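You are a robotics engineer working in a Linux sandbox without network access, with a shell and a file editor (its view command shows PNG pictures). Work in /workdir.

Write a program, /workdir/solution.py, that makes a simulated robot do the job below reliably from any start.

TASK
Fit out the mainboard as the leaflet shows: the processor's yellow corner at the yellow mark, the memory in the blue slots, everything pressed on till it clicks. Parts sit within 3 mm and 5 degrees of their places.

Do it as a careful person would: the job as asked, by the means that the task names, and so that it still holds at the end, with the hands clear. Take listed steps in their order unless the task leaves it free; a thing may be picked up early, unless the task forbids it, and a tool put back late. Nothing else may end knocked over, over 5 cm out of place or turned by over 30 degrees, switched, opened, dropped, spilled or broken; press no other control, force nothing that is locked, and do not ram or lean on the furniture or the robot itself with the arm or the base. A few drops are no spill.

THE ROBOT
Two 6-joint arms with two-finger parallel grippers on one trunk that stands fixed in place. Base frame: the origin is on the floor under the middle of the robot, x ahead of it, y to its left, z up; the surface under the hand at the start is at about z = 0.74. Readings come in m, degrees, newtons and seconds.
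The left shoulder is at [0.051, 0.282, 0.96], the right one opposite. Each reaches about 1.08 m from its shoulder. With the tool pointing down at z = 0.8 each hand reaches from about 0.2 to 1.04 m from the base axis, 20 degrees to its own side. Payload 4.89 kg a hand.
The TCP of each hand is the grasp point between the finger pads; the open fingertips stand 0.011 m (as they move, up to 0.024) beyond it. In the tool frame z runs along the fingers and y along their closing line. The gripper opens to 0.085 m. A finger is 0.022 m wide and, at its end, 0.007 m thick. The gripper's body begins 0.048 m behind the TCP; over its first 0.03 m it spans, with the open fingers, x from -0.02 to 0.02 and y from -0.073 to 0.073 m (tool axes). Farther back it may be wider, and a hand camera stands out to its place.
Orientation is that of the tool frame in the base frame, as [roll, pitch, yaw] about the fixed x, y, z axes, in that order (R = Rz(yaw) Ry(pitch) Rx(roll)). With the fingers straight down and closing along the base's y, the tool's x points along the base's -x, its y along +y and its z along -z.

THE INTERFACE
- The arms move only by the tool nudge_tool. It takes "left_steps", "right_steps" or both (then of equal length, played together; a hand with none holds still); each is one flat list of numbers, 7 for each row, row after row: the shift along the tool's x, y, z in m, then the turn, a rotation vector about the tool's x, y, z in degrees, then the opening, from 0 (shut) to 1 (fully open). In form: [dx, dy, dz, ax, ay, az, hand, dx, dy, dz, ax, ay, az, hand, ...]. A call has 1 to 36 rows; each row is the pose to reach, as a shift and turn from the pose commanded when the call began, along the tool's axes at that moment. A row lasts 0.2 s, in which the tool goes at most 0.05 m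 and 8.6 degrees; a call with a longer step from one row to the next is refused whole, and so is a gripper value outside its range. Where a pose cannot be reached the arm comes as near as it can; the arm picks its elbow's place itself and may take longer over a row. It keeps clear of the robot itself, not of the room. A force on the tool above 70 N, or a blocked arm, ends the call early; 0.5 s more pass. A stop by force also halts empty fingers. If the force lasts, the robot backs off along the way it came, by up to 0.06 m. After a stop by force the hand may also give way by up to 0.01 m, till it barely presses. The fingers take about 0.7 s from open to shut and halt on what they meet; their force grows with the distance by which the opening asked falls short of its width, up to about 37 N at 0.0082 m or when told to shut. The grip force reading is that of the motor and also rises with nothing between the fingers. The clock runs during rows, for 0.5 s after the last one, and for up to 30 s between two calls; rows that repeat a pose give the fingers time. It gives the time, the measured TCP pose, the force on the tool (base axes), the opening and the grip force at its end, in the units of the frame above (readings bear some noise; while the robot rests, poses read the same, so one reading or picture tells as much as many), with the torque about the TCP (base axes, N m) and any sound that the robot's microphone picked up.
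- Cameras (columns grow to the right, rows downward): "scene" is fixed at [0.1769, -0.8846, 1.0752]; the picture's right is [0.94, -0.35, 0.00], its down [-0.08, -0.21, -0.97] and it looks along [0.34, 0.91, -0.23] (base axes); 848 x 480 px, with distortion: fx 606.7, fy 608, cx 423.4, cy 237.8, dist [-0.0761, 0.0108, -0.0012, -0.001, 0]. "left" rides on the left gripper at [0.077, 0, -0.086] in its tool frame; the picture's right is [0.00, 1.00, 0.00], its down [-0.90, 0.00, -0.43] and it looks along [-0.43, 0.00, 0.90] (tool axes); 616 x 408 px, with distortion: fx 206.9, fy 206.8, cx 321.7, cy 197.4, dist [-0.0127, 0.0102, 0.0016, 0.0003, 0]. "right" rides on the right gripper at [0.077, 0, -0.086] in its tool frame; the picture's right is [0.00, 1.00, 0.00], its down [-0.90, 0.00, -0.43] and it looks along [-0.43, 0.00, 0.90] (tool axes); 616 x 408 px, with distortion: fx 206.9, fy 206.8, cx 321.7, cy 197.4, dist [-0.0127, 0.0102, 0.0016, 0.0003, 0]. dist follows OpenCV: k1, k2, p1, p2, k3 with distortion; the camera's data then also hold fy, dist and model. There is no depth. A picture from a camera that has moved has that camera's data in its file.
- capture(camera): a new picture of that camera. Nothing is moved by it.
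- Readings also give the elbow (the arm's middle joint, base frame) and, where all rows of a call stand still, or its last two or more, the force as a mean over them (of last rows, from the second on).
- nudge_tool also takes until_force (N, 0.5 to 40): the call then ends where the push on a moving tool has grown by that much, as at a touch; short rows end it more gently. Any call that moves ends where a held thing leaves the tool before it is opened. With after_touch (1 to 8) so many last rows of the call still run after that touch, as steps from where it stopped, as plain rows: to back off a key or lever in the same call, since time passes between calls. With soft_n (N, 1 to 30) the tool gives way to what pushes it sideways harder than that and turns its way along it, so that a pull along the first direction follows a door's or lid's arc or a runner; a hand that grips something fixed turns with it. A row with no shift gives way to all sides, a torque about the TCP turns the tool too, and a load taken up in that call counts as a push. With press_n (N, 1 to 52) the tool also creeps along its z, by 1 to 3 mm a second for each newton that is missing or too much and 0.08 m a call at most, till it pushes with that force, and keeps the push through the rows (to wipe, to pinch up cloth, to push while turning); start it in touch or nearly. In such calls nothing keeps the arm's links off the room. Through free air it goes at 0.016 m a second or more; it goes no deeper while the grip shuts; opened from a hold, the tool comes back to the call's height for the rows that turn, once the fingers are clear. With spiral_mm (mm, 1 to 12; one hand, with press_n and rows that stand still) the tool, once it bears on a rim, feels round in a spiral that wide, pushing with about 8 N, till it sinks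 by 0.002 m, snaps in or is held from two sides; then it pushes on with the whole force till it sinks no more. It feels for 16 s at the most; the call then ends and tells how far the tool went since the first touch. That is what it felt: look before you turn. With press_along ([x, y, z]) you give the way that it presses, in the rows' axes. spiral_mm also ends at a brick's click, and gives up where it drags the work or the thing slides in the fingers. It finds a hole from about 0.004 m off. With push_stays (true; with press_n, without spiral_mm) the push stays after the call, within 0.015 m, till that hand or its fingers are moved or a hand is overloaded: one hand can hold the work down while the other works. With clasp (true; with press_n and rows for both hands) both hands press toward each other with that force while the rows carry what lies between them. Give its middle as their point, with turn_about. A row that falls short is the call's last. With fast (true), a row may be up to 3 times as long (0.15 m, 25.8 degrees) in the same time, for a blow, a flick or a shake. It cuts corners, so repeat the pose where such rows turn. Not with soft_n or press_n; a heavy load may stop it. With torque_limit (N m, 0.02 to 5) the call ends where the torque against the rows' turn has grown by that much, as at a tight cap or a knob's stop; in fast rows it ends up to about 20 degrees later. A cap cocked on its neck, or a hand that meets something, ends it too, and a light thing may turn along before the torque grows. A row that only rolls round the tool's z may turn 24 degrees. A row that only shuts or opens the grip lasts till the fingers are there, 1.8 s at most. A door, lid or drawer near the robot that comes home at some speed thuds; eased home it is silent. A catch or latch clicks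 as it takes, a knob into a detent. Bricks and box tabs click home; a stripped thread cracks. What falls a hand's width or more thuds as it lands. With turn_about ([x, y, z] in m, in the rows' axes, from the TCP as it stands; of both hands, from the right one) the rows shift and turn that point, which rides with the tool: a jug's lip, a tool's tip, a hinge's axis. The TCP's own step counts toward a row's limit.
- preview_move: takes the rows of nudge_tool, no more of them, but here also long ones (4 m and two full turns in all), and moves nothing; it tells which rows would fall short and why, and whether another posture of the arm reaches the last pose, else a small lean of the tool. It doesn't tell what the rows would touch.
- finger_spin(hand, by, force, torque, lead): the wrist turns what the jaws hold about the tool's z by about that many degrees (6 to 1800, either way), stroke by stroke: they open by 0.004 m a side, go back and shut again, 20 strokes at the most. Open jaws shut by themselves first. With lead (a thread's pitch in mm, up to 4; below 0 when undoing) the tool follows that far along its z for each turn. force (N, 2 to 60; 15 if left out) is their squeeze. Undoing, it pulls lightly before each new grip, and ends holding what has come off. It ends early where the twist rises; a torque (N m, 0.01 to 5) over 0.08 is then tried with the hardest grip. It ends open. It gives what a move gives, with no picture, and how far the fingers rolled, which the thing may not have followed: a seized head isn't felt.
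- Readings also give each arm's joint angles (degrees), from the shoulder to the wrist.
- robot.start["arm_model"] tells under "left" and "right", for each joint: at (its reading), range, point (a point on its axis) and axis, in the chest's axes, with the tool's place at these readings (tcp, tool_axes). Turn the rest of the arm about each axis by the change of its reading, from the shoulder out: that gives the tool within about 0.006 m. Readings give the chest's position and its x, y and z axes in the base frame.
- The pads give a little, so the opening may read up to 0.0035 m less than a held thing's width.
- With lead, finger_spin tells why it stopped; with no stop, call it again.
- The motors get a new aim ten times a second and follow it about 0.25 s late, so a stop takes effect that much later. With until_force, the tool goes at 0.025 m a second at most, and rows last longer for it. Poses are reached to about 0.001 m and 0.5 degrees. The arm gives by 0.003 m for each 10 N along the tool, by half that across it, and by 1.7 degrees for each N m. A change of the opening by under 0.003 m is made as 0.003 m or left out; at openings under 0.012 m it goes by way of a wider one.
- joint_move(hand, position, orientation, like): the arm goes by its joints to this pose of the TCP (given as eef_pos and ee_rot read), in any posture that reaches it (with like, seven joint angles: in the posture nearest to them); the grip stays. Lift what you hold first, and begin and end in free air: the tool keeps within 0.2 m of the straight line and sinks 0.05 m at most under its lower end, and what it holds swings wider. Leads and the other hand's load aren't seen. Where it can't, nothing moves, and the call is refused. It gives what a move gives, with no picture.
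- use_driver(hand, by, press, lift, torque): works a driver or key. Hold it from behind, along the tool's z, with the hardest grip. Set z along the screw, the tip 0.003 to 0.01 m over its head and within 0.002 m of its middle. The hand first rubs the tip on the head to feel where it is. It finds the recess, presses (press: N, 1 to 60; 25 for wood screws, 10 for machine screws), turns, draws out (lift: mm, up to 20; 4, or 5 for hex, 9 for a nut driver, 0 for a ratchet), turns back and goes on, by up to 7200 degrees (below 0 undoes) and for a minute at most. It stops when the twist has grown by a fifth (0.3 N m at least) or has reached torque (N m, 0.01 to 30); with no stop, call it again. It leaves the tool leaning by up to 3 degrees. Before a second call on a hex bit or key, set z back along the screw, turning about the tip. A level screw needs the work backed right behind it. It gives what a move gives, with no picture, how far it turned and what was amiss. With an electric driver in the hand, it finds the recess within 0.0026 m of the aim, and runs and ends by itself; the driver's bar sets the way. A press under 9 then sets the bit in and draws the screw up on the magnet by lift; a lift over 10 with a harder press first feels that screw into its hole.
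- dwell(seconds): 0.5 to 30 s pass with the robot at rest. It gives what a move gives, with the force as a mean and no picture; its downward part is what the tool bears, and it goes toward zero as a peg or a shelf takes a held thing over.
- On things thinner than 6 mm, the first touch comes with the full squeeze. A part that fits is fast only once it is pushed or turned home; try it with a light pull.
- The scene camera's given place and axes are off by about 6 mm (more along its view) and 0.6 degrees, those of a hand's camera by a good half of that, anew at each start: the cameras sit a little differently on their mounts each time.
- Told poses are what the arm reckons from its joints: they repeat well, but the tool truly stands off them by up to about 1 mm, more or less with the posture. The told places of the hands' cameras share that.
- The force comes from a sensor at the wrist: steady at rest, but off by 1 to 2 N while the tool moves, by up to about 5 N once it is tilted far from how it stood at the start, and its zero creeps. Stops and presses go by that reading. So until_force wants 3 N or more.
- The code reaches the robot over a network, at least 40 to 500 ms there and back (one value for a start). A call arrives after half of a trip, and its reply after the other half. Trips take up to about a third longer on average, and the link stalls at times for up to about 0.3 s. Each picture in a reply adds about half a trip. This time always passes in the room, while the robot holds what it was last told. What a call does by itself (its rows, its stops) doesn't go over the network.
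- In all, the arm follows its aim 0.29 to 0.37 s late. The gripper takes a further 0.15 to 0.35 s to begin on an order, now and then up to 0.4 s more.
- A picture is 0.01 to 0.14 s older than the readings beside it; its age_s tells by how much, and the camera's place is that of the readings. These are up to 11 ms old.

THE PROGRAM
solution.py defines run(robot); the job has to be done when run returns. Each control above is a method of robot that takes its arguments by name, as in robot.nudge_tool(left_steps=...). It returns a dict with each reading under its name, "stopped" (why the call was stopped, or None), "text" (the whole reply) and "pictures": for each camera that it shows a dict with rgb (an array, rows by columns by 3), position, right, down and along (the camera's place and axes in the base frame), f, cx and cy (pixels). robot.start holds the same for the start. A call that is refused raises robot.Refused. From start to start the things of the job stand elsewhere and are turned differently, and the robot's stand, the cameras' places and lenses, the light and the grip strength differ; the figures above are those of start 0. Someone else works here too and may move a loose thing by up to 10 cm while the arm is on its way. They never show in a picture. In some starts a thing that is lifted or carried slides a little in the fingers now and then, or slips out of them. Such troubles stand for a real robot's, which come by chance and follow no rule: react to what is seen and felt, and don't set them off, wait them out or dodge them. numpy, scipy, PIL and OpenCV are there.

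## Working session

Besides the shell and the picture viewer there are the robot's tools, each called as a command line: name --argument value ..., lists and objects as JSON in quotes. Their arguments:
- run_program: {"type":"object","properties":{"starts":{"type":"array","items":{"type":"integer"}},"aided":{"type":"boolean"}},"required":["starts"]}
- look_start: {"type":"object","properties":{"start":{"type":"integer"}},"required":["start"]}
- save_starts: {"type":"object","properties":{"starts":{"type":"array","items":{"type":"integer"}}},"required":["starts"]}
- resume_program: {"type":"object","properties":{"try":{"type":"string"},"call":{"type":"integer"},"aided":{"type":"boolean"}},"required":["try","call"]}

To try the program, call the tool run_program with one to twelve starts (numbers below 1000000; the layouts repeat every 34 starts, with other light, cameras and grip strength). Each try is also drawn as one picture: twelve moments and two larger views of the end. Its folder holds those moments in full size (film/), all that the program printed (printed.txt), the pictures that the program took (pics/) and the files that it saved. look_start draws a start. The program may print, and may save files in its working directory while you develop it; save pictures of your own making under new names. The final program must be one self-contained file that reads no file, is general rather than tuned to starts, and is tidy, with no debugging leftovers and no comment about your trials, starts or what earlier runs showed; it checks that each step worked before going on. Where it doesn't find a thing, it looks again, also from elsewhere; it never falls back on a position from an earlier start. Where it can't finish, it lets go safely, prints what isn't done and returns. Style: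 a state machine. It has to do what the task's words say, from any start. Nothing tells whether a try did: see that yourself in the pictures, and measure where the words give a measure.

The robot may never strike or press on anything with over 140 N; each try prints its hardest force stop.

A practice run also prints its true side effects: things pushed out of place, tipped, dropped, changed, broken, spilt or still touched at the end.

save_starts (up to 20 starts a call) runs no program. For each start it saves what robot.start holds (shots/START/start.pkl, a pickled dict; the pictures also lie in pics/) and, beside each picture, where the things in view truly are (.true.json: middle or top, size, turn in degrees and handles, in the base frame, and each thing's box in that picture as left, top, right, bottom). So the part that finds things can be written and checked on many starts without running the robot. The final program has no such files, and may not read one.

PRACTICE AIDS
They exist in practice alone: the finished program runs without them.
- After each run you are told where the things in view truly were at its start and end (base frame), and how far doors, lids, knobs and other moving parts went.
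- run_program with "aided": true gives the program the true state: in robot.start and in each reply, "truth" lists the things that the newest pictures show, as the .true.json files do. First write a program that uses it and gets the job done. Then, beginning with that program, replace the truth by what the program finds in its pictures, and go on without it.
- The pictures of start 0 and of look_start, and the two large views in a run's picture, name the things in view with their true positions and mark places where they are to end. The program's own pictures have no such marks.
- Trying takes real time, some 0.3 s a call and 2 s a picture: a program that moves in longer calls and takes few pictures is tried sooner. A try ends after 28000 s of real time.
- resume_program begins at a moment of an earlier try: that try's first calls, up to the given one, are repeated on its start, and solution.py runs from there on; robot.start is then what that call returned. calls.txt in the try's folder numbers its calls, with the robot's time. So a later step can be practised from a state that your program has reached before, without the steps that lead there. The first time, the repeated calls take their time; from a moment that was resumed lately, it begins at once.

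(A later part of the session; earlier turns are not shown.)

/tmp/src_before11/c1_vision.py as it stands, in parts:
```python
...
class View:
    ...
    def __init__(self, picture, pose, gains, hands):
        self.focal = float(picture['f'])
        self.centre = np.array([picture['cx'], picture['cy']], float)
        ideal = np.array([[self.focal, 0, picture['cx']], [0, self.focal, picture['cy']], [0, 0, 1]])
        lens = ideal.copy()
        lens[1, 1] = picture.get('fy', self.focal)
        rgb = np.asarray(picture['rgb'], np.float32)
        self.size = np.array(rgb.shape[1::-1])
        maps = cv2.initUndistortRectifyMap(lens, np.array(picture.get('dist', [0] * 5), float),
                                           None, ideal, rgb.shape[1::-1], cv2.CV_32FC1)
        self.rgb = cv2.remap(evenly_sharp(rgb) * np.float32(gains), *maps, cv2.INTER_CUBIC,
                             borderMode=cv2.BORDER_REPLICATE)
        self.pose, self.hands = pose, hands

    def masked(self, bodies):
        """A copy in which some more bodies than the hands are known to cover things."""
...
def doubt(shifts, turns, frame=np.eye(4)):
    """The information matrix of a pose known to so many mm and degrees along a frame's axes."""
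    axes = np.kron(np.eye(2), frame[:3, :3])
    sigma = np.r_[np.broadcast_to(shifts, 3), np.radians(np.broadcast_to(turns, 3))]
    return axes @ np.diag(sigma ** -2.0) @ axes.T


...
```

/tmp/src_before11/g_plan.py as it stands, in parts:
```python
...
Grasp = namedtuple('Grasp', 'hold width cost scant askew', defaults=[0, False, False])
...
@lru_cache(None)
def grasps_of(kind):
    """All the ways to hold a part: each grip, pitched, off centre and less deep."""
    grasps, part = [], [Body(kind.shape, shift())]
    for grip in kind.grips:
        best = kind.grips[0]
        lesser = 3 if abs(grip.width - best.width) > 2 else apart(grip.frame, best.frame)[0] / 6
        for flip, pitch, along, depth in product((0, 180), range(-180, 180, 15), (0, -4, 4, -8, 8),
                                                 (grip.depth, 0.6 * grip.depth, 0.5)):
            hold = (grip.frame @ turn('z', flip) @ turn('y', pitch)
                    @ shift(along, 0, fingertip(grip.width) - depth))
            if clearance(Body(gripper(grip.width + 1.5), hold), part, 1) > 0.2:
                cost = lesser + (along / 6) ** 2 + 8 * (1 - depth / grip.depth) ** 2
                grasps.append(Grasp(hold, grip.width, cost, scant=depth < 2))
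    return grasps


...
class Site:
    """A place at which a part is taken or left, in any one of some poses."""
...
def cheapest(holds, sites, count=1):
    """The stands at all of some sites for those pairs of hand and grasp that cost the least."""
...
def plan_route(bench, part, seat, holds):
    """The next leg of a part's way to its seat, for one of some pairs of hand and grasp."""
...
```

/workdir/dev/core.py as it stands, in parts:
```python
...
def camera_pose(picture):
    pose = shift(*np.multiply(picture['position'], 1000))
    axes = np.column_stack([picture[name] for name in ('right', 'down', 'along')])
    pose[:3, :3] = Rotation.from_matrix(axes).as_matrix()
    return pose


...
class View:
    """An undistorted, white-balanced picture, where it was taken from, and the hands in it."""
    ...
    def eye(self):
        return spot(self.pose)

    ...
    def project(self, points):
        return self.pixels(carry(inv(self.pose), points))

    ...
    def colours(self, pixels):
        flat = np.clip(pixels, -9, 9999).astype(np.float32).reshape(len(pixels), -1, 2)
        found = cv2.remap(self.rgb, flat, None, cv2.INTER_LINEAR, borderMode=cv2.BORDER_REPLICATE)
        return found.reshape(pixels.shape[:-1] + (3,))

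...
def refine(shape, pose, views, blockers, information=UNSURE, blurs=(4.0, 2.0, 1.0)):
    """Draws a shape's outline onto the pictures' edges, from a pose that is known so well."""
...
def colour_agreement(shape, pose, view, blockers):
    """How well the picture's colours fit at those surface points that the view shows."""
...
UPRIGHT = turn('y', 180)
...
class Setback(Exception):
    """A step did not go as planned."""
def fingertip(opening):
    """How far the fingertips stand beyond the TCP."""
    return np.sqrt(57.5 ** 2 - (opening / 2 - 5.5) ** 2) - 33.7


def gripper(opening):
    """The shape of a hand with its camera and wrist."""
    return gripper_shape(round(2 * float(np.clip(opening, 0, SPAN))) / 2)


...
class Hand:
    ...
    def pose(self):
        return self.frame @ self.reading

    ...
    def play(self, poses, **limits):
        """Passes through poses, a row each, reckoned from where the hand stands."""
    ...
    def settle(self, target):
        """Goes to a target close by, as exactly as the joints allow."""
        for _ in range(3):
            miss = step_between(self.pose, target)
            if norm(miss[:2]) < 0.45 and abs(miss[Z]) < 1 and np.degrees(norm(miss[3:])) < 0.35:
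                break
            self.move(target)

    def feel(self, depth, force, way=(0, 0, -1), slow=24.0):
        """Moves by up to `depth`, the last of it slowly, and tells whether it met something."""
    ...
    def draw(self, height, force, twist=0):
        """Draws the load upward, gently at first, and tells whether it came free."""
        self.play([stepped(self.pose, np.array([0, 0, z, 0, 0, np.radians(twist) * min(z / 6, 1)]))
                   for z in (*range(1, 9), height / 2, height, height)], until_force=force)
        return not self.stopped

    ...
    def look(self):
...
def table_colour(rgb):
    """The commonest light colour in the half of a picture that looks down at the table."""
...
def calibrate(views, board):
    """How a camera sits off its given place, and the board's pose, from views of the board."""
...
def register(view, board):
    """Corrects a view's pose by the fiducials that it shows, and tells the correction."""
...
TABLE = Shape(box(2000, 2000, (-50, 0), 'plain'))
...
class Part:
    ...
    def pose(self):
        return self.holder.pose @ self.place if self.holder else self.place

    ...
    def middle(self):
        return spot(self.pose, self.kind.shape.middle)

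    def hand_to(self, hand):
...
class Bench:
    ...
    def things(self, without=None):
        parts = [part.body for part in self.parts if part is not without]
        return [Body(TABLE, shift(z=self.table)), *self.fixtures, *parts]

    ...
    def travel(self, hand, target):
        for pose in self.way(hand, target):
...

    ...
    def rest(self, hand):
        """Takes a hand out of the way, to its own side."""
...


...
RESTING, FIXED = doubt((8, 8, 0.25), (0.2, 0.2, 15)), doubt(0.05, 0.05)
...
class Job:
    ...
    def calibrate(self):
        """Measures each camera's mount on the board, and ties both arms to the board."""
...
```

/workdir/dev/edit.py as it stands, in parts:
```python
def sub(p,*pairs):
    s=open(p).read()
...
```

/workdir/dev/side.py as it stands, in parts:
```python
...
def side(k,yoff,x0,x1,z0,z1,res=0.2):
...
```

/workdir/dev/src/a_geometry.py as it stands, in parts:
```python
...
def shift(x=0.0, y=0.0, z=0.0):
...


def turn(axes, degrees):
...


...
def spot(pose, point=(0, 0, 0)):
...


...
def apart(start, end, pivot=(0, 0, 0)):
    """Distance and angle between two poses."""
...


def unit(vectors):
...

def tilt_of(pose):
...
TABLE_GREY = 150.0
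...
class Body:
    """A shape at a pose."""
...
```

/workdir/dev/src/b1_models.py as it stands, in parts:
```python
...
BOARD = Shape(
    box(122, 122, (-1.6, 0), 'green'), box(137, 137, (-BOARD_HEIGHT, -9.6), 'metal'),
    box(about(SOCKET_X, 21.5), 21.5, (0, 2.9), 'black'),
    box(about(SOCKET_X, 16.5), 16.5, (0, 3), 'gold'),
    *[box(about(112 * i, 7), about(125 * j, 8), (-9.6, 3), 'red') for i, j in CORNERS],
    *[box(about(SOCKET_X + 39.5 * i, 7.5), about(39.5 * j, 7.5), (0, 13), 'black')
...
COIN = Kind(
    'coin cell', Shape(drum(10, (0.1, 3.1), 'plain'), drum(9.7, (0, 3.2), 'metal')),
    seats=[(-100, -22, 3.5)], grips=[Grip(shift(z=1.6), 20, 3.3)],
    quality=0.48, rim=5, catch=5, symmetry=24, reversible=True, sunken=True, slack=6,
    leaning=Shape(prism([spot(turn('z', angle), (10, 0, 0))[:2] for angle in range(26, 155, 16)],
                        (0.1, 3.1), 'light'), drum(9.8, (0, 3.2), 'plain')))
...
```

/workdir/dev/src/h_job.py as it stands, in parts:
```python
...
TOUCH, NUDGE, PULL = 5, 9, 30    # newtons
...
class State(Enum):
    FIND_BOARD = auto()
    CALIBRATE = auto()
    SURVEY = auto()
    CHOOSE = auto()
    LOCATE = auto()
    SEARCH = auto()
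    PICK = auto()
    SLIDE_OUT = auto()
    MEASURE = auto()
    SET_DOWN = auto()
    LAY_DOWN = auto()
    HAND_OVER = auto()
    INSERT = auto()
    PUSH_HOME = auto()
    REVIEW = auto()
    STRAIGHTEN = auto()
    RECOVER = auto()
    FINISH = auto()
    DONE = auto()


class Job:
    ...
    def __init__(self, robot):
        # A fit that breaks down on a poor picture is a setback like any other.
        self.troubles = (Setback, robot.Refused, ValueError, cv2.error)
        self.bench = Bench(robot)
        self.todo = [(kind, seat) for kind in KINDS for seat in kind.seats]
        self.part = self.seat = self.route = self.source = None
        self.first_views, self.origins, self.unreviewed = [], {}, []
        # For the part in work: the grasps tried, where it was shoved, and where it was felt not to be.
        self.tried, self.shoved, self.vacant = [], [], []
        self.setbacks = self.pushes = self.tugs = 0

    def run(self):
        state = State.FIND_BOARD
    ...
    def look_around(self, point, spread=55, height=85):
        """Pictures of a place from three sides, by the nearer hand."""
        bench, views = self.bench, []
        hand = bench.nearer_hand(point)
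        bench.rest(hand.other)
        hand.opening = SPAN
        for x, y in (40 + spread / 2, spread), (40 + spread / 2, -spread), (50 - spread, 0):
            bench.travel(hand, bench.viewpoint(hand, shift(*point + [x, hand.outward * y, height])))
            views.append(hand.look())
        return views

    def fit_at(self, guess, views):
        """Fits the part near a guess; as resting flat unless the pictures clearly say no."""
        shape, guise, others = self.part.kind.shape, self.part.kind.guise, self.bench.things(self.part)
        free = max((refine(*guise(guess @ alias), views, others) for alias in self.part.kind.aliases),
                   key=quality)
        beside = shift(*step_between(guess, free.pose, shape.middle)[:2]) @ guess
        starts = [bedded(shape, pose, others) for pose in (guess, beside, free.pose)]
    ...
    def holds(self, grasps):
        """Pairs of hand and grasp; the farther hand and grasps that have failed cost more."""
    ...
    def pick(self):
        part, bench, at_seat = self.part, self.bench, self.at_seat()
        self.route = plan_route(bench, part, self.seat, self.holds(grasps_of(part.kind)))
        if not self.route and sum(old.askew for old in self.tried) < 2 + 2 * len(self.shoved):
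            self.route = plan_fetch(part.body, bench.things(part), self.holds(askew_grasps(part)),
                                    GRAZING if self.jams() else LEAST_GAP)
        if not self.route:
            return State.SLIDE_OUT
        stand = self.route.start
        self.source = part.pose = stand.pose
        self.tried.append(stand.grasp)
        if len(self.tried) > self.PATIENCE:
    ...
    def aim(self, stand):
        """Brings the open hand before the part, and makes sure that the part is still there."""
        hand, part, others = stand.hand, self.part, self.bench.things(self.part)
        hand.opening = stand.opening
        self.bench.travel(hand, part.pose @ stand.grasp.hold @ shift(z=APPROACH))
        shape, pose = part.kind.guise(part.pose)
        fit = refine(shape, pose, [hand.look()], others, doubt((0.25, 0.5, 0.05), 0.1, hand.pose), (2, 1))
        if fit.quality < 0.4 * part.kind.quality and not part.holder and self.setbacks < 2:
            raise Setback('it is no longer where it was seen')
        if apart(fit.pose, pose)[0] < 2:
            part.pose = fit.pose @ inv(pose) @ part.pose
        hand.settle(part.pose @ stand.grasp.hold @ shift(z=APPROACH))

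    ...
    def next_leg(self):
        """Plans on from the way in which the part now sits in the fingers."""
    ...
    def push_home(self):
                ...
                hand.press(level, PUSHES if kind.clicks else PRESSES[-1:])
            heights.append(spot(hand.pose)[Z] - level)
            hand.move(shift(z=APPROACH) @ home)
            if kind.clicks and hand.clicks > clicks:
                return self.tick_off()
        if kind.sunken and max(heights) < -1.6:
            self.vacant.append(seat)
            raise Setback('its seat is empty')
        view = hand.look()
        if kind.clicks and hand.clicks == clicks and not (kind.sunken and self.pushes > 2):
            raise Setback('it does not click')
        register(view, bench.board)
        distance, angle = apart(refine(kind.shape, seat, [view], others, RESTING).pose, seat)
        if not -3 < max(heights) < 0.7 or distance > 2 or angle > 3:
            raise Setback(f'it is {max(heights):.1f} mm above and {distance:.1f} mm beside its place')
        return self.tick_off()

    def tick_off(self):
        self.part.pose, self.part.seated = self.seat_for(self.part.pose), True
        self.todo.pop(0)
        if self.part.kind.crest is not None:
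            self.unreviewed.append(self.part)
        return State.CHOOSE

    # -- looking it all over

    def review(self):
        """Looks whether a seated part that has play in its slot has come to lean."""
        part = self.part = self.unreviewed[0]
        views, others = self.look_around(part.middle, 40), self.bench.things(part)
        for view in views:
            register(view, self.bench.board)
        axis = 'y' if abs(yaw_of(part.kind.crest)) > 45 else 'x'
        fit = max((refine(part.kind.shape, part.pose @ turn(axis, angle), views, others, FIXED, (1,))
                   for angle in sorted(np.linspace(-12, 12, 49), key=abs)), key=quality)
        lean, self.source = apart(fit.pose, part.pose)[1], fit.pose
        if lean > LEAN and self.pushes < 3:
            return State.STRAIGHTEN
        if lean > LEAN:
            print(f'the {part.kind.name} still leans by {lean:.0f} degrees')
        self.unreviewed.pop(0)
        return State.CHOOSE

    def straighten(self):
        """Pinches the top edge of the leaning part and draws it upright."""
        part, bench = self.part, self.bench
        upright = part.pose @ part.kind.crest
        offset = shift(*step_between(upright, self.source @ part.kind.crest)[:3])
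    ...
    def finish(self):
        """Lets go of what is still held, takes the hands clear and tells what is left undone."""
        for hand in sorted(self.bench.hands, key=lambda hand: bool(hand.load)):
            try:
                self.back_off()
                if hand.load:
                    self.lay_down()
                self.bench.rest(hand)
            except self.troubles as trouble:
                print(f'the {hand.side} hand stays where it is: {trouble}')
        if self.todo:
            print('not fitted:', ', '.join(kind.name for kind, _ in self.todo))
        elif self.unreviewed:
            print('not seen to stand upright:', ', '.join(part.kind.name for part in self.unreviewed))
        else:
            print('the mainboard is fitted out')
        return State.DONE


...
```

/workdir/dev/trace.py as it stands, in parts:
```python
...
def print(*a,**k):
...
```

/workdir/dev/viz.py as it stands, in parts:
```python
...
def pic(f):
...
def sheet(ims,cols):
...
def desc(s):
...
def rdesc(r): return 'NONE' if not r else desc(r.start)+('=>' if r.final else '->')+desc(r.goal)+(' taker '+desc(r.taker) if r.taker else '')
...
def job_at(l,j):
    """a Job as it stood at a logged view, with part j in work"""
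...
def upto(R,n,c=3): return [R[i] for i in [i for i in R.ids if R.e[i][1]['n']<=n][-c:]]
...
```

```bash
cd /workdir/dev; cat >> viz.py <<'EOF'
class Raw:
    """views of a run without a log; cameras calibrated as the program does"""
    def __init__(s,d):
        s.F=sorted([f for f in glob.glob(f'/workdir/runs/{d}/pics/*.png') if int(os.path.basename(f).split('_')[0])>0],key=lambda f:int(os.path.basename(f).split('_')[0]))
        s.calls=[int(l.split()[0]) for l in open(f'/workdir/runs/{d}/calls.txt') if 'capture' in l]
        s.side=['left' if 'left' in os.path.basename(f) else 'right' for f in s.F];s.c={}
        s.frame={k:np.eye(4) for k in('left','right')};s.mount=dict(s.frame)
        s.gains={k:TABLE_GREY/np.median([table_colour(pic(f)['rgb']) for f,q in zip(s.F[:30],s.side) if q==k],0) for k in s.frame}
        s.P=[camera_pose(json.load(open(f[:-4]+'.json'))) for f in s.F]
    def cal(s,guess):
        s.board=shift(*guess,759.6)
        for k,a in(('left',2),('right',8)):
            m,b=calibrate([s[i] for i in range(a,a+6)],s.board)
            if k=='left': s.board=b
            s.mount[k],s.frame[k]=m,s.board@inv(b)
        s.c={};return s
    def hand(s,i):
        C=shift(77,0,-86);C[:3,:3]=np.column_stack([(0,1,0),unit(np.array((-.9,0,-.43))),unit(np.array((-.43,0,.9)))])
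        return s.frame[s.side[i]]@s.P[i]@inv(C)@UPRIGHT
    def __getitem__(s,i):
        if i not in s.c:
            k=s.side[i];v=View(pic(s.F[i]),s.frame[k]@s.P[i]@s.mount[k],s.gains[k],[Body(gripper(85),s.hand(i))]);v.i='%d/%d'%(i,s.calls[i]);s.c[i]=v
        return s.c[i]
EOF
./py <<'EOF'
R=Raw('038_start324');print(len(R.F),len(R.calls));R.cal((713,110));print(spot(R.board))
for i in range(len(R.F)):
    if 440<R.calls[i]<760: print(i,R.calls[i],R.side[i][0],np.round(spot(R.hand(i))).astype(int),end='; ')
EOF
```

```text
1208 1208
[712.62 109.62 761.22]
111 442 l [840 473 847]; 112 444 l [840 363 847]; 113 446 l [767 418 847]; 114 448 l [773 418 836]; 115 456 l [755 200 836]; 116 466 l [634 350 845]; 117 468 l [635 240 844]; 118 470 l [562 296 845]; 119 474 l [567 296 829]; 120 481 l [608 128 823]; 121 492 r [ 630 -217  842]; 122 494 r [ 631 -107  844]; 123 496 r [ 557 -162  843]; 124 498 r [580 -20 946]; 125 500 r [720 -40 947]; 126 502 r [820 -40 947]; 127 504 r [ 840 -210  946]; 128 506 r [ 720 -210  947]; 129 508 r [ 580 -211  948]; 130 511 l [578 239 947]; 131 513 l [719 259 948]; 132 515 l [839 259 947]; 133 517 l [838 430 947]; 134 519 l [720 429 948]; 135 521 l [579 430 947]; 136 524 r [ 631 -217  842]; 137 526 r [ 630 -107  843]; 138 528 r [ 558 -163  843]; 139 530 r [ 620 -213  838]; 140 532 r [ 620 -104  838]; 141 534 r [ 547 -159  837]; 142 536 r [ 519 -153  812]; 143 543 r [651 114 884]; 144 544 l [688 226 870]; 145 553 r [ 778 -148  831]; 146 555 r [779 -37 830]; 147 557 r [706 -92 831]; 148 559 r [580 -22 946]; 149 561 r [720 -40 947]; 150 563 r [820 -41 947]; 151 565 r [ 839 -210  947]; 152 567 r [ 721 -210  947]; 153 569 r [ 580 -210  948]; 154 572 l [579 239 947]; 155 574 l [719 260 947]; 156 576 l [838 259 947]; 157 578 l [840 430 947]; 158 580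 l [719 429 947]; 159 582 l [579 428 947]; 160 584 l [780  56 852]; 161 586 l [780 -53 851]; 162 588 l [707   1 850]; 163 592 r [ 780 -148  831]; 164 594 r [780 -37 830]; 165 596 r [706 -92 830]; 166 601 l [816 473 843]; 167 603 l [816 362 842]; 168 605 l [743 417 842]; 169 607 l [796 400 843]; 170 609 l [795 290 842]; 171 611 l [723 345 842]; 172 614 r [ 633 -193  833]; 173 616 r [633 -84 833]; 174 618 r [ 560 -139  833]; 175 620 r [ 646 -226  830]; 176 622 r [ 646 -116  831]; 177 624 r [ 573 -171  830]; 178 626 r [ 796 -182  885]; 179 628 r [796  -2 884]; 180 630 r [671 -93 884]; 181 632 r [ 797 -182  884]; 182 634 r [797  -2 883]; 183 636 r [672 -92 884]; 184 639 l [831 199 917]; 185 641 l [832  19 918]; 186 643 l [707 109 917]; 187 645 l [834 162 909]; 188 647 l [833  51 910]; 189 649 l [761 107 909]; 190 653 r [ 646 -227  827]; 191 655 r [ 646 -117  828]; 192 657 r [ 574 -172  828]; 193 662 r [ 778 -147  830]; 194 664 r [779 -37 831]; 195 666 r [706 -93 830]; 196 668 r [580 -20 946]; 197 670 r [720 -41 946]; 198 672 r [820 -39 946]; 199 674 r [ 840 -211  947]; 200 676 r [ 720 -210  946]; 201 678 r [ 580 -211  947]; 202 682 l [580 240 947]; 203 684 l [718 259 948]; 204 686 l [840 259 947]; 205 688 l [838 430 947]; 206 690 l [719 429 947]; 207 692 l [579 429 947]; 208 694 l [779  55 851]; 209 696 l [780 -53 850]; 210 698 l [707   1 850]; 211 702 r [ 779 -147  830]; 212 704 r [778 -37 831]; 213 706 r [707 -92 830]; 214 709 l [819 473 842]; 215 711 l [819 362 842]; 216 713 l [747 418 843]; 217 715 l [858 477 851]; 218 717 l [859 367 851]; 219 719 l [785 422 851]; 220 721 l [796 400 843]; 221 723 l [795 290 843]; 222 725 l [723 346 842]; 223 727 l [760 159 850]; 224 729 l [759  50 850]; 225 731 l [688 105 850]; 226 734 r [ 636 -189  834]; 227 736 r [636 -80 833]; 228 738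 r [ 564 -135  832]; 229 740 r [ 646 -227  831]; 230 742 r [ 646 -116  830]; 231 744 r [ 573 -172  830]; 232 746 r [ 797 -182  880]; 233 748 r [795  -2 880]; 234 750 r [671 -92 880]; 235 752 r [ 797 -182  879]; 236 754 r [796  -1 879]; 237 756 r [673 -93 879]; 
```

```bash
cd /workdir/dev; ./py <<'EOF'
R=Raw('038_start324').cal((713,110));ims=[]
ims+=[draw(R[i],[],np.array([553,-157,753.]),35,300) for i in (141,)]
st=spot(R.board,(-65,0,105));ims+=[draw(R[i],[],st,35,300) for i in (143,144)]
c=np.array([710,-92,743.]);tab=spot(R.board)[Z]-19.6;oth=[Body(TABLE,shift(z=tab)),Body(BOARD,R.board)]
for ids in ((145,146,147),(163,164,165),(178,179,180)):
    V=[R[i] for i in ids];f=refine(COIN.shape,shift(710,-92,tab),V,oth,RESTING);print(ids,spot(f.pose),f.quality,[colour_agreement(COIN.shape,f.pose,v,oth).mean() for v in V],[v.colours(v.project(c[None]))[0] for v in V])
ims+=[draw(R[i],[],c,35,300) for i in (145,146,147)]
sheet(ims,3)
EOF
```

```text
(145, 146, 147) [710.15 -92.6  741.66] 0.0483345611597938 [np.float32(1.0), np.float32(1.0), np.float32(1.0)] [array([149.84, 149.65, 150.04], dtype=float32), array([133.05, 136.19, 144.48], dtype=float32), array([149.38, 149.49, 148.66], dtype=float32)]
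(163, 164, 165) [709.79 -93.31 741.67] 0.07767758116351989 [np.float32(1.0), np.float32(1.0), np.float32(1.0)] [array([148.17, 148.02, 148.32], dtype=float32), array([120.86, 124.09, 132.26], dtype=float32), array([149.9 , 150.04, 150.05], dtype=float32)]
(178, 179, 180) [710.19 -93.09 741.62] 0.009724297257857676 [np.float32(1.0), np.float32(1.0), np.float32(1.0)] [array([149.93, 149.89, 150.07], dtype=float32), array([148.19, 149.01, 149.74], dtype=float32), array([148.86, 149.19, 149.89], dtype=float32)]
```

View /tmp/m.png

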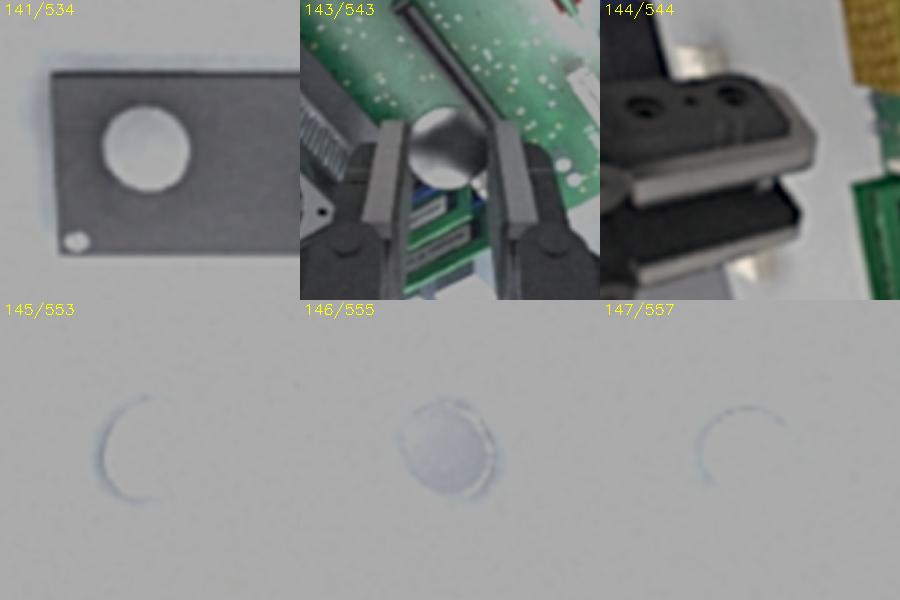

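```bash
cd /workdir/dev; ./py <<'EOF'
R=Raw('038_start327').cal((563,10));ims=[]
I=[i for i in range(len(R.F)) if R.calls[i]>540]
print('; '.join('%d/%d%s%s'%(i,R.calls[i],R.side[i][0],np.round(spot(inv(R.board)@R.hand(i))).astype(int)) for i in I if spot(R.hand(i))[Z]<930 and R.calls[i]<830).replace('  ',' '))
for d in sorted(glob.glob('/workdir/runs/03[18]_*')):
    f=[f for f in sorted(glob.glob(d+'/pics/*right.png'))][9];rgb=pic(f)['rgb'];c=table_colour(rgb);g=cv2.GaussianBlur(rgb.astype(np.float32),(0,0),.6).mean(2)
    print(d[-3:],c.astype(int),'%.2f'%np.percentile(abs(g-cv2.GaussianBlur(g,(0,0),3)),30),end=' | ')
EOF
grep -h -A8 "== push_home coin" ../runs/031_start20[0257]/trace.txt | grep feel | cut -c14-110
```

```text
143/542r[ -82 -217  82]; 144/544r[-154 -271  82]; 145/546r[ -93 -326  78]; 146/548r[ -93 -215  79]; 147/550r[-165 -271  78]; 148/553l[107 364 81]; 149/555l[108 253 82]; 150/557l[ 35 308 82]; 151/560r[ -92 -239  72]; 152/562r[ -92 -129  72]; 153/564r[-164 -185  72]; 154/566r[ 68 -175  88]; 155/568r[ 68 -65 89]; 156/570r[ -4 -119  89]; 157/574l[123 256 81]; 158/576l[124 146 82]; 159/578l[ 51 200 82]; 160/581r[ -64 -361 136]; 161/583r[ -65 -182 137]; 162/585r[-190 -271 137]; 163/587r[ -93 -326  77]; 164/589r[ -94 -215  78]; 165/591r[-165 -271  78]; 166/593r[ -93 -326  78]; 167/595r[ -94 -215  78]; 168/597r[-165 -271  78]; 169/599r[ -65 -362 135]; 170/601r[ -65 -181 135]; 171/603r[-190 -271 135]; 172/605r[ -93 -325  78]; 173/607r[ -94 -215  78]; 174/609r[-166 -271  77]; 175/611r[ -94 -326  78]; 176/613r[ -93 -215  78]; 177/615r[-165 -271  78]; 178/618l[121 92 156]; 179/620l[120 -89 156]; 180/622l[ -4  0 156]; 181/624l[113 78 152]; 182/626l[113 -32 153]; 183/628l[ 41 23 152]; 184/631l[ 73 512 70]; 185/633l[ 72 401 70]; 186/635l[ 1 456 70]; 187/639r[-172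 -269  59]; 188/652r[ -65 -246  77]; 189/654r[ -67 -136  77]; 190/656r[-137 -192  77]; 203/684r[ -4 -283  69]; 204/686r[ -4 -173  69]; 205/688r[ -76 -228  68]; 206/690r[ -2 -276  67]; 207/692r[ -2 -166  67]; 208/694r[ -74 -221  68]; 209/696r[ -71 -221  52]; 210/708r[ 65 -256  67]; 211/710r[ 65 -145  67]; 212/712r[ -7 -201  67]; 213/714r[ -3 -201  52]; 214/725r[ 65 -256  67]; 215/727r[ 65 -147  86]; 216/729r[ -8 -202  66]; 217/740r[ -5 -256  67]; 218/742r[ -6 -146  66]; 219/744r[ -77 -201  67]; 220/746r[ -71 -201  50]; 221/754r[-100 -23  49]; 222/768r[-99 -22 75]; 223/773r[-32 -77 90]; 224/775r[-33 34 90]; 225/777r[-104 -23  91]; 226/787r[-100 -22  75]; 227/792r[-32 -77 91]; 228/794r[-33 34 90]; 229/796r[-105 -23  91]; 230/806r[-101 -22  75]; 231/811r[-33 -76 90]; 232/813r[-32 33 90]; 233/815r[-104 -22  91]; 234/817r[-100 -22  73]; 235/826r[-32 -77 91]; 236/828r[-33 33 91]
200 [142 147 140] 0.96 | 201 [155 163 168] 0.84 | 202 [175 190 202] 0.85 | 203 [156 162 167] 0.71 | 204 [160 164 159] 1.13 | 205 [151 153 155] 0.85 | 206 [151 163 170] 0.82 | 207 [174 177 179] 0.73 | 226 [142 146 145] 0.78 | 230 [159 167 174] 0.64 | 232 [181 198 211] 1.06 | 233 [198 206 207] 0.89 | 310 [163 175 177] 0.60 | 313 [162 172 184] 0.75 | 315 [154 168 179] 0.92 | 318 [182 192 199] 0.84 | 321 [159 168 174] 0.77 | 324 [255 255 255] 0.99 | 327 [155 158 153] 0.82 | 330 [146 156 163] 0.62 | 333 [182 182 184] 0.65 | 337 [153 163 171] 0.98 |   feel r 17 5N -> True [-99.4 -21.5 30.6 y45.1 t0.1] F[ 0.7 -0.2  1.9] w0.0 clicks 8
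  feel r 16 22N -> True [-99.1 -21.5 29.5 y45.1 t0.1] F[ 0.9 -0.1  1.5] w0.0 clicks 9
  feel r 17 5N -> True [-99.8 -21.5 30.8 y44.7 t0.5] F[ 0.2 -0.1  1.6] w0.0 clicks 8
  feel r 16 22N -> True [-99.6 -21.4 29.6 y44.7 t0.5] F[-0.6 -0.4  2.8] w0.0 clicks 9
  feel r 17 5N -> True [-99.9 -22.0 30.8 y45.0 t0.1] F[-0.2  0.4  2.2] w0.0 clicks 7
  feel r 16 22N -> True [-99.7 -21.7 29.4 y45.0 t0.1] F[-0.7 -0.3  2.8] w0.0 clicks 8
  feel r 17 5N -> True [-100.3 -21.8 30.8 y44.7 t0.1] F[ 0.1 -0.7  0.8] w0.0 clicks 6
  feel r 16 22N -> True [-99.9 -21.9 29.6 y44.7 t0.1] F[-1.  -1.1  2.8] w0.0 clicks 7
```

```bash
cd /workdir/dev; ./py <<'EOF'
R=Raw('038_start327').cal((563,10));ims=[];b=R.board
for i,p in ((187,(-161,-270,-7)),(206,(-70,-221,-18)),(209,(-70,-221,-18)),(213,(-3,-201,-18)),(216,(-3,-201,-18)),(220,(-71,-201,-18)),(221,(-100,-22,25)),(223,(-100,-22,5)),(225,(-100,-22,5)),(229,(-100,-22,5)),(230,(-100,-22,5)),(233,(-100,-22,5))):
    ims.append(draw(R[i],[],spot(b,p),30,240))
sheet(ims,4)
seat=b@shift(-100,-22,3.5)
for i in (222,226,230):
    v=R[i];v.hands=[Body(gripper(0),R.hand(i))];register(v,b);f=refine(COIN.shape,seat,[v],[Body(BOARD,b)],RESTING);print(apart(f.pose,seat),f.quality)
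EOF
sed -n 754,770p ../runs/038_start327/calls.txt | tr '\n' ';'; grep -l "tilt 180" ../runs/0[12]*/trace.txt | while read f; do awk -v F=$f '/ == /{st=$4" "$5} st~/(insert|push_home) coin/&&/tilt 180/{print F,st,$0}' $f; done | cut -c1-170 | head
```

```text
(np.float64(1.5033587151331467), np.float64(8.577533039710385)) 0.7585406475771685
(np.float64(1.3938297175883891), np.float64(6.471901565027208)) 0.7739772495932151
(np.float64(1.3397452737409175), np.float64(5.856819258234128)) 0.7551524397785616
754 1734.2 s capture;755 1735.8 s nudge_tool;756 1739.1 s nudge_tool;757 1741.1 s nudge_tool;758 1742.9 s nudge_tool;759 1745.8 s nudge_tool;760 1747.8 s nudge_tool;761 1749.2 s nudge_tool;762 1752.1 s nudge_tool;763 1754.1 s nudge_tool;764 1757.1 s nudge_tool;765 1759.7 s nudge_tool;766 1762.8 s nudge_tool;767 1764.7 s nudge_tool;768 1765.0 s capture;769 1767.0 s nudge_tool;770 1769.9 s nudge_tool;../runs/021_start131/trace.txt insert coin 1003   1926    end cpu 0.0 [-149.9 -269.3 64.4 y-0.7 t0.0] truth-mine [  0.1  29.  -80.5] yaw 180.0 tilt 180.0
../runs/021_start131/trace.txt insert coin 1073   2052    end cpu 0.1 [-100.0 -22.0 3.5 y180.0 t0.0] truth-mine [ 0.5 -1.1 -0.6] yaw 259.0 tilt 180.0
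../runs/021_start131/trace.txt push_home coin 1100   2108    end cpu 0.1 [-100.0 -22.2 3.5 y166.2 t0.0] truth-mine [ 0.4 -0.9 -0.6] yaw 258.0 tilt 180.0
../runs/021_start131/trace.txt push_home coin 1118   2146    end cpu 0.1 [-99.8 -22.2 3.6 y-153.2 t0.0] truth-mine [ 0.3 -1.  -0.7] yaw 256.0 tilt 180.0
../runs/021_start135/trace.txt insert coin 1118   2020    end cpu 0.0 [-113.8 -88.7 65.4 y-179.4 t0.3] truth-mine [-14.  -66.4 -85.6] yaw 173.0 tilt 180.0
../runs/021_start135/trace.txt insert coin 1186   2126    end cpu 0.1 [-100.0 -22.0 3.5 y180.0 t0.0] truth-mine [-0.2 -0.1 -0.7] yaw 104.0 tilt 180.0
../runs/021_start135/trace.txt push_home coin 1195   2142    end cpu 0.1 [-100.0 -22.0 3.5 y180.0 t0.0] truth-mine [-0.2 -0.1 -0.7] yaw 104.0 tilt 180.0
../runs/021_start135/trace.txt push_home coin 1213   2178    end cpu 0.1 [-100.2 -22.1 3.2 y-166.6 t0.0] truth-mine [ 0.   0.  -0.5] yaw 104.0 tilt 180.0
../runs/021_start135/trace.txt push_home coin 1231   2214    end cpu 0.1 [-100.0 -21.8 3.4 y172.6 t0.0] truth-mine [-0.2 -0.2 -0.6] yaw 101.0 tilt 180.0
```

View /tmp/m.png

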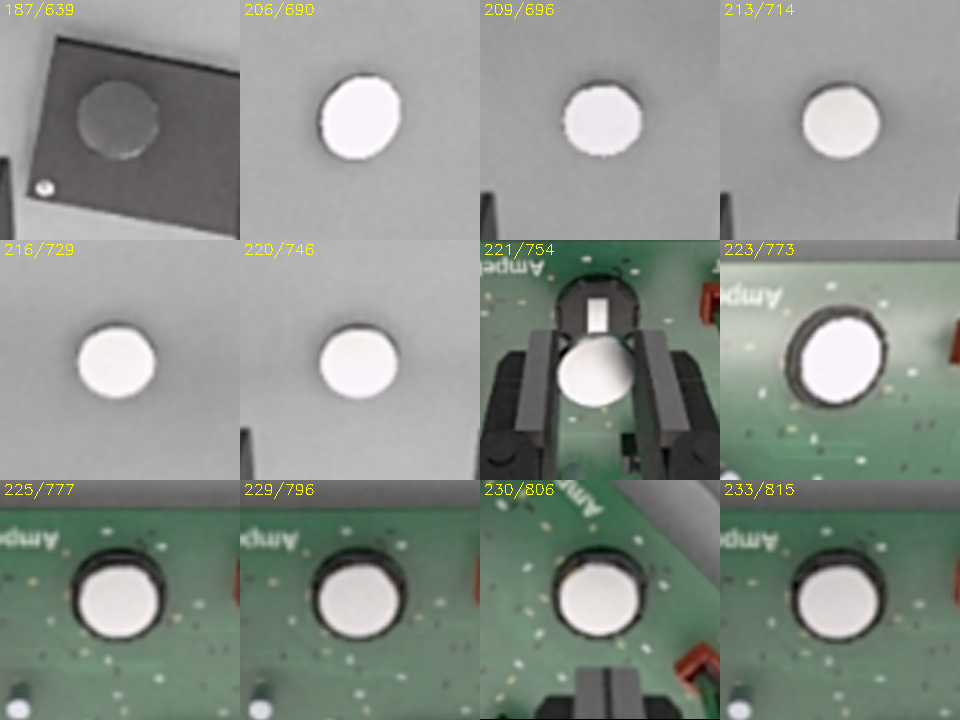

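```bash
cd /workdir/dev; cp -r src /tmp/src_before12; python3 - <<'EOF'
from edit import *
sub('src/g_plan.py',('''def grasps_of(kind):
    """All the ways to hold a part: each grip, pitched, off centre and less deep."""
    grasps, part = [], [Body(kind.shape, shift())]
    for grip in kind.grips:
        best = kind.grips[0]
''','''def grasps_of(kind, deeper=0):
    """All the ways to hold a part: each grip, pitched, off centre and less deep."""
    grasps, part, best = [], [Body(kind.shape, shift())], kind.grips[0]
    for grip in kind.grips:
        grip = grip._replace(depth=grip.depth + deeper)
'''))
sub('src/c1_vision.py',('''        self.pose, self.hands = pose, hands

''','''        self.pose, self.hands, self.white = pose, hands, 255 * np.float32(gains)

    def deepen(self):
        """Makes faint shades stand out where the picture is bleached by too much light."""
        shade = self.white - self.rgb
        deepest = cv2.blur(cv2.dilate(shade.max(2), np.ones((21, 21))), (11, 11))
        if self.white.max() < 1.12 * TABLE_GREY:
            self.rgb = self.white - shade * np.clip(70 / deepest.clip(1), 1, 8)[..., None]

'''))
sub('src/h_job.py',
('''    PUSH_HOME = auto()
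''','''    PUSH_HOME = auto()
    TURN_OVER = auto()
'''),
('''        self.first_views, self.origins, self.unreviewed = [], {}, []
''','''        self.first_views, self.origins, self.unreviewed, self.flaws = [], {}, [], []
'''),
('''        self.setbacks = self.pushes = self.tugs = 0

    def run''','''        self.setbacks = self.pushes = self.tugs = self.turnovers = 0

    def run'''),
('''        self.setbacks = self.pushes = self.tugs = 0
        if not''','''        self.setbacks = self.pushes = self.tugs = self.turnovers = 0
        if not'''),
('''height])))
            views.append(hand.look())
        return views
''','''height])))
            views.append(self.look_for_part(hand))
        return views

    def look_for_part(self, hand):
        view = hand.look()
        if self.part.kind.leaning:
            view.deepen()
        return view
'''),
('''fit = refine(shape, pose, [hand.look()], others, doubt((0.25, 0.5, 0.05), 0.1, hand.pose), (2, 1))
''','''fit = refine(shape, pose, [self.look_for_part(hand)], others,
                     doubt((0.25, 0.5, 0.05), 0.1, hand.pose), (2, 1))
'''),
('''        self.route = plan_route(bench, part, self.seat, self.holds(grasps_of(part.kind)))
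''','''        # A disc that leans is less surely seen, and is taken deeper.
        deeper = 2.2 if part.kind.leaning and tilt_of(part.pose) > 8 else 0
        self.route = plan_route(bench, part, self.seat, self.holds(grasps_of(part.kind, deeper)))
'''),
('''        view = hand.look()
        if kind.clicks and hand.clicks == clicks and not (kind.sunken and self.pushes > 2):
            raise Setback('it does not click')
        register(view, bench.board)
        distance, angle = apart(refine(kind.shape, seat, [view], others, RESTING).pose, seat)
        if not -3 < max(heights) < 0.7 or distance > 2 or angle > 3:
            raise Setback(f'it is {max(heights):.1f} mm above and {distance:.1f} mm beside its place')
        return self.tick_off()
''','''        view = hand.look()
        register(view, bench.board)
        fit = refine(kind.shape, seat, [view], others, RESTING)
        distance, angle = apart(fit.pose, seat)
        in_place = -3 < max(heights) < 0.7 and distance <= 2
        if kind.clicks:
            if kind.sunken and in_place and fit.quality > kind.quality:
                return State.TURN_OVER
            raise Setback('it does not click')
        if not in_place or angle > 3:
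            raise Setback(f'it is {max(heights):.1f} mm above and {distance:.1f} mm beside its place')
        return self.tick_off()

    def turn_over(self):
        """Lifts out a disc that went into its holder with no click, since it is the wrong way up."""
        part, bench, kind = self.part, self.bench, self.part.kind
        width, thickness = kind.grips[0].width, 2 * kind.shape.middle[Z]
        pinch = Grasp(shift(z=thickness - 1.2 + fingertip(width)), width)
        site = Site(self.seat @ kind.turns, [3.5], bench.things(part))
        choices = cheapest(self.holds([pinch]), [site])
        self.pushes, self.turnovers = 0, self.turnovers + 1
        if not choices or self.turnovers > 4:
            self.flaws.append(f'the {kind.name} lies in its holder but has not clicked')
            return self.tick_off()
        (_, hand, _, pose, opening), = choices[0]
        bench.rest(hand.other)
        hand.opening = opening
        bench.travel(hand, shift(z=25) @ pose @ pinch.hold)
        hand.settle(shift(z=10) @ inv(register(hand.look(), bench.board)) @ pose @ pinch.hold)
        if hand.feel(16, TOUCH):
            hand.play([shift(z=-1) @ hand.pose] * 2)    # the fingertips are to brush the rim
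        hand.grip(0)
        if abs(hand.width - width) > 2.2:
            raise Setback('the fingers do not get hold of it')
        part.pose = hand.pose @ inv(pinch.hold) @ shift(z=thickness) @ turn('x', 180)
        part.hand_to(hand)
        hand.draw(30, PULL)
        return self.next_leg()
'''),
('''            print(f'the {part.kind.name} still leans by {lean:.0f} degrees')
''','''            self.flaws.append(f'the {part.kind.name} still leans by {lean:.0f} degrees')
'''),
('''            print('not fitted:', ', '.join(kind.name for kind, _ in self.todo))
        elif self.unreviewed:
            print('not seen to stand upright:', ', '.join(part.kind.name for part in self.unreviewed))
        else:
            print('the mainboard is fitted out')
''','''            self.flaws.append('not fitted: ' + ', '.join(kind.name for kind, _ in self.todo))
        elif self.unreviewed:
            self.flaws.append('not seen to stand upright: '
                              + ', '.join(part.kind.name for part in self.unreviewed))
        print('\\n'.join(self.flaws) or 'the mainboard is fitted out')
'''))
EOF
./py <<'EOF'
R=Raw('038_start324').cal((713,110));tab=spot(R.board)[Z]-19.6;oth=[Body(TABLE,shift(z=tab)),Body(BOARD,R.board)]
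for ids in ((145,146,147),(163,164,165),(193,194,195)):
    V=[R[i] for i in ids]
    for v in V: v.deepen()
    for d in (0,3,40):
        f=refine(COIN.shape,shift(710+d,-92,tab),V,oth,RESTING);print(ids,d,spot(f.pose),'%.2f'%f.quality)
R=Run('031_start201');l=upto(R,469,1)[0].l;J=job_at(l,idx(l,COIN));b=J.bench
pinch=Grasp(shift(z=2+fingertip(20)),20);(s,),=cheapest(J.holds([pinch]),[Site(J.seat@COIN.turns,[3.5],b.things(J.part))]);print(desc(s))
h=s.hand;h.reading=shift(z=30)@s.pose@pinch.hold;h.width=20;J.part.pose=h.pose@inv(pinch.hold)@shift(z=3.2)@turn('x',180);J.part.hand_to(h)
t=time.time();print(J.next_leg(),rdesc(J.route),time.time()-t)
if J.route.taker: print(J.route.taker.grasp)
EOF
```

```text
(145, 146, 147) 0 [709.72 -93.28 741.69] 0.25
(145, 146, 147) 3 [709.69 -93.27 741.7 ] 0.25
(145, 146, 147) 40 [744.46 -91.99 741.62] 0.03
(163, 164, 165) 0 [709.88 -93.11 741.85] 0.23
(163, 164, 165) 3 [709.91 -93.12 741.85] 0.23
(163, 164, 165) 40 [747.18 -91.63 741.61] 0.04
(193, 194, 195) 0 [710.32 -92.65 741.84] 0.26
(193, 194, 195) 3 [710.31 -92.65 741.84] 0.26
(193, 194, 195) 40 [748.83 -93.03 741.61] 0.04
r(w20 o24 y0 t0 c0.9+0.0)
State.HAND_OVER -->r(w20 o32 y0 t68 c9.4+0.0) taker l(w20 o32 y90 t68 c10.2+1.8) 6.49341607093811
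Grasp(hold=array([[ 0.  , -1.  , -0.  , -0.  ],
       [ 0.71,  0.  , -0.71, -8.71],
       [ 0.71,  0.  ,  0.71, 21.63],
       [ 0.  ,  0.  ,  0.  ,  1.  ]]), width=20, cost=np.float64(1.7777777777777777), scant=False, askew=False)
```

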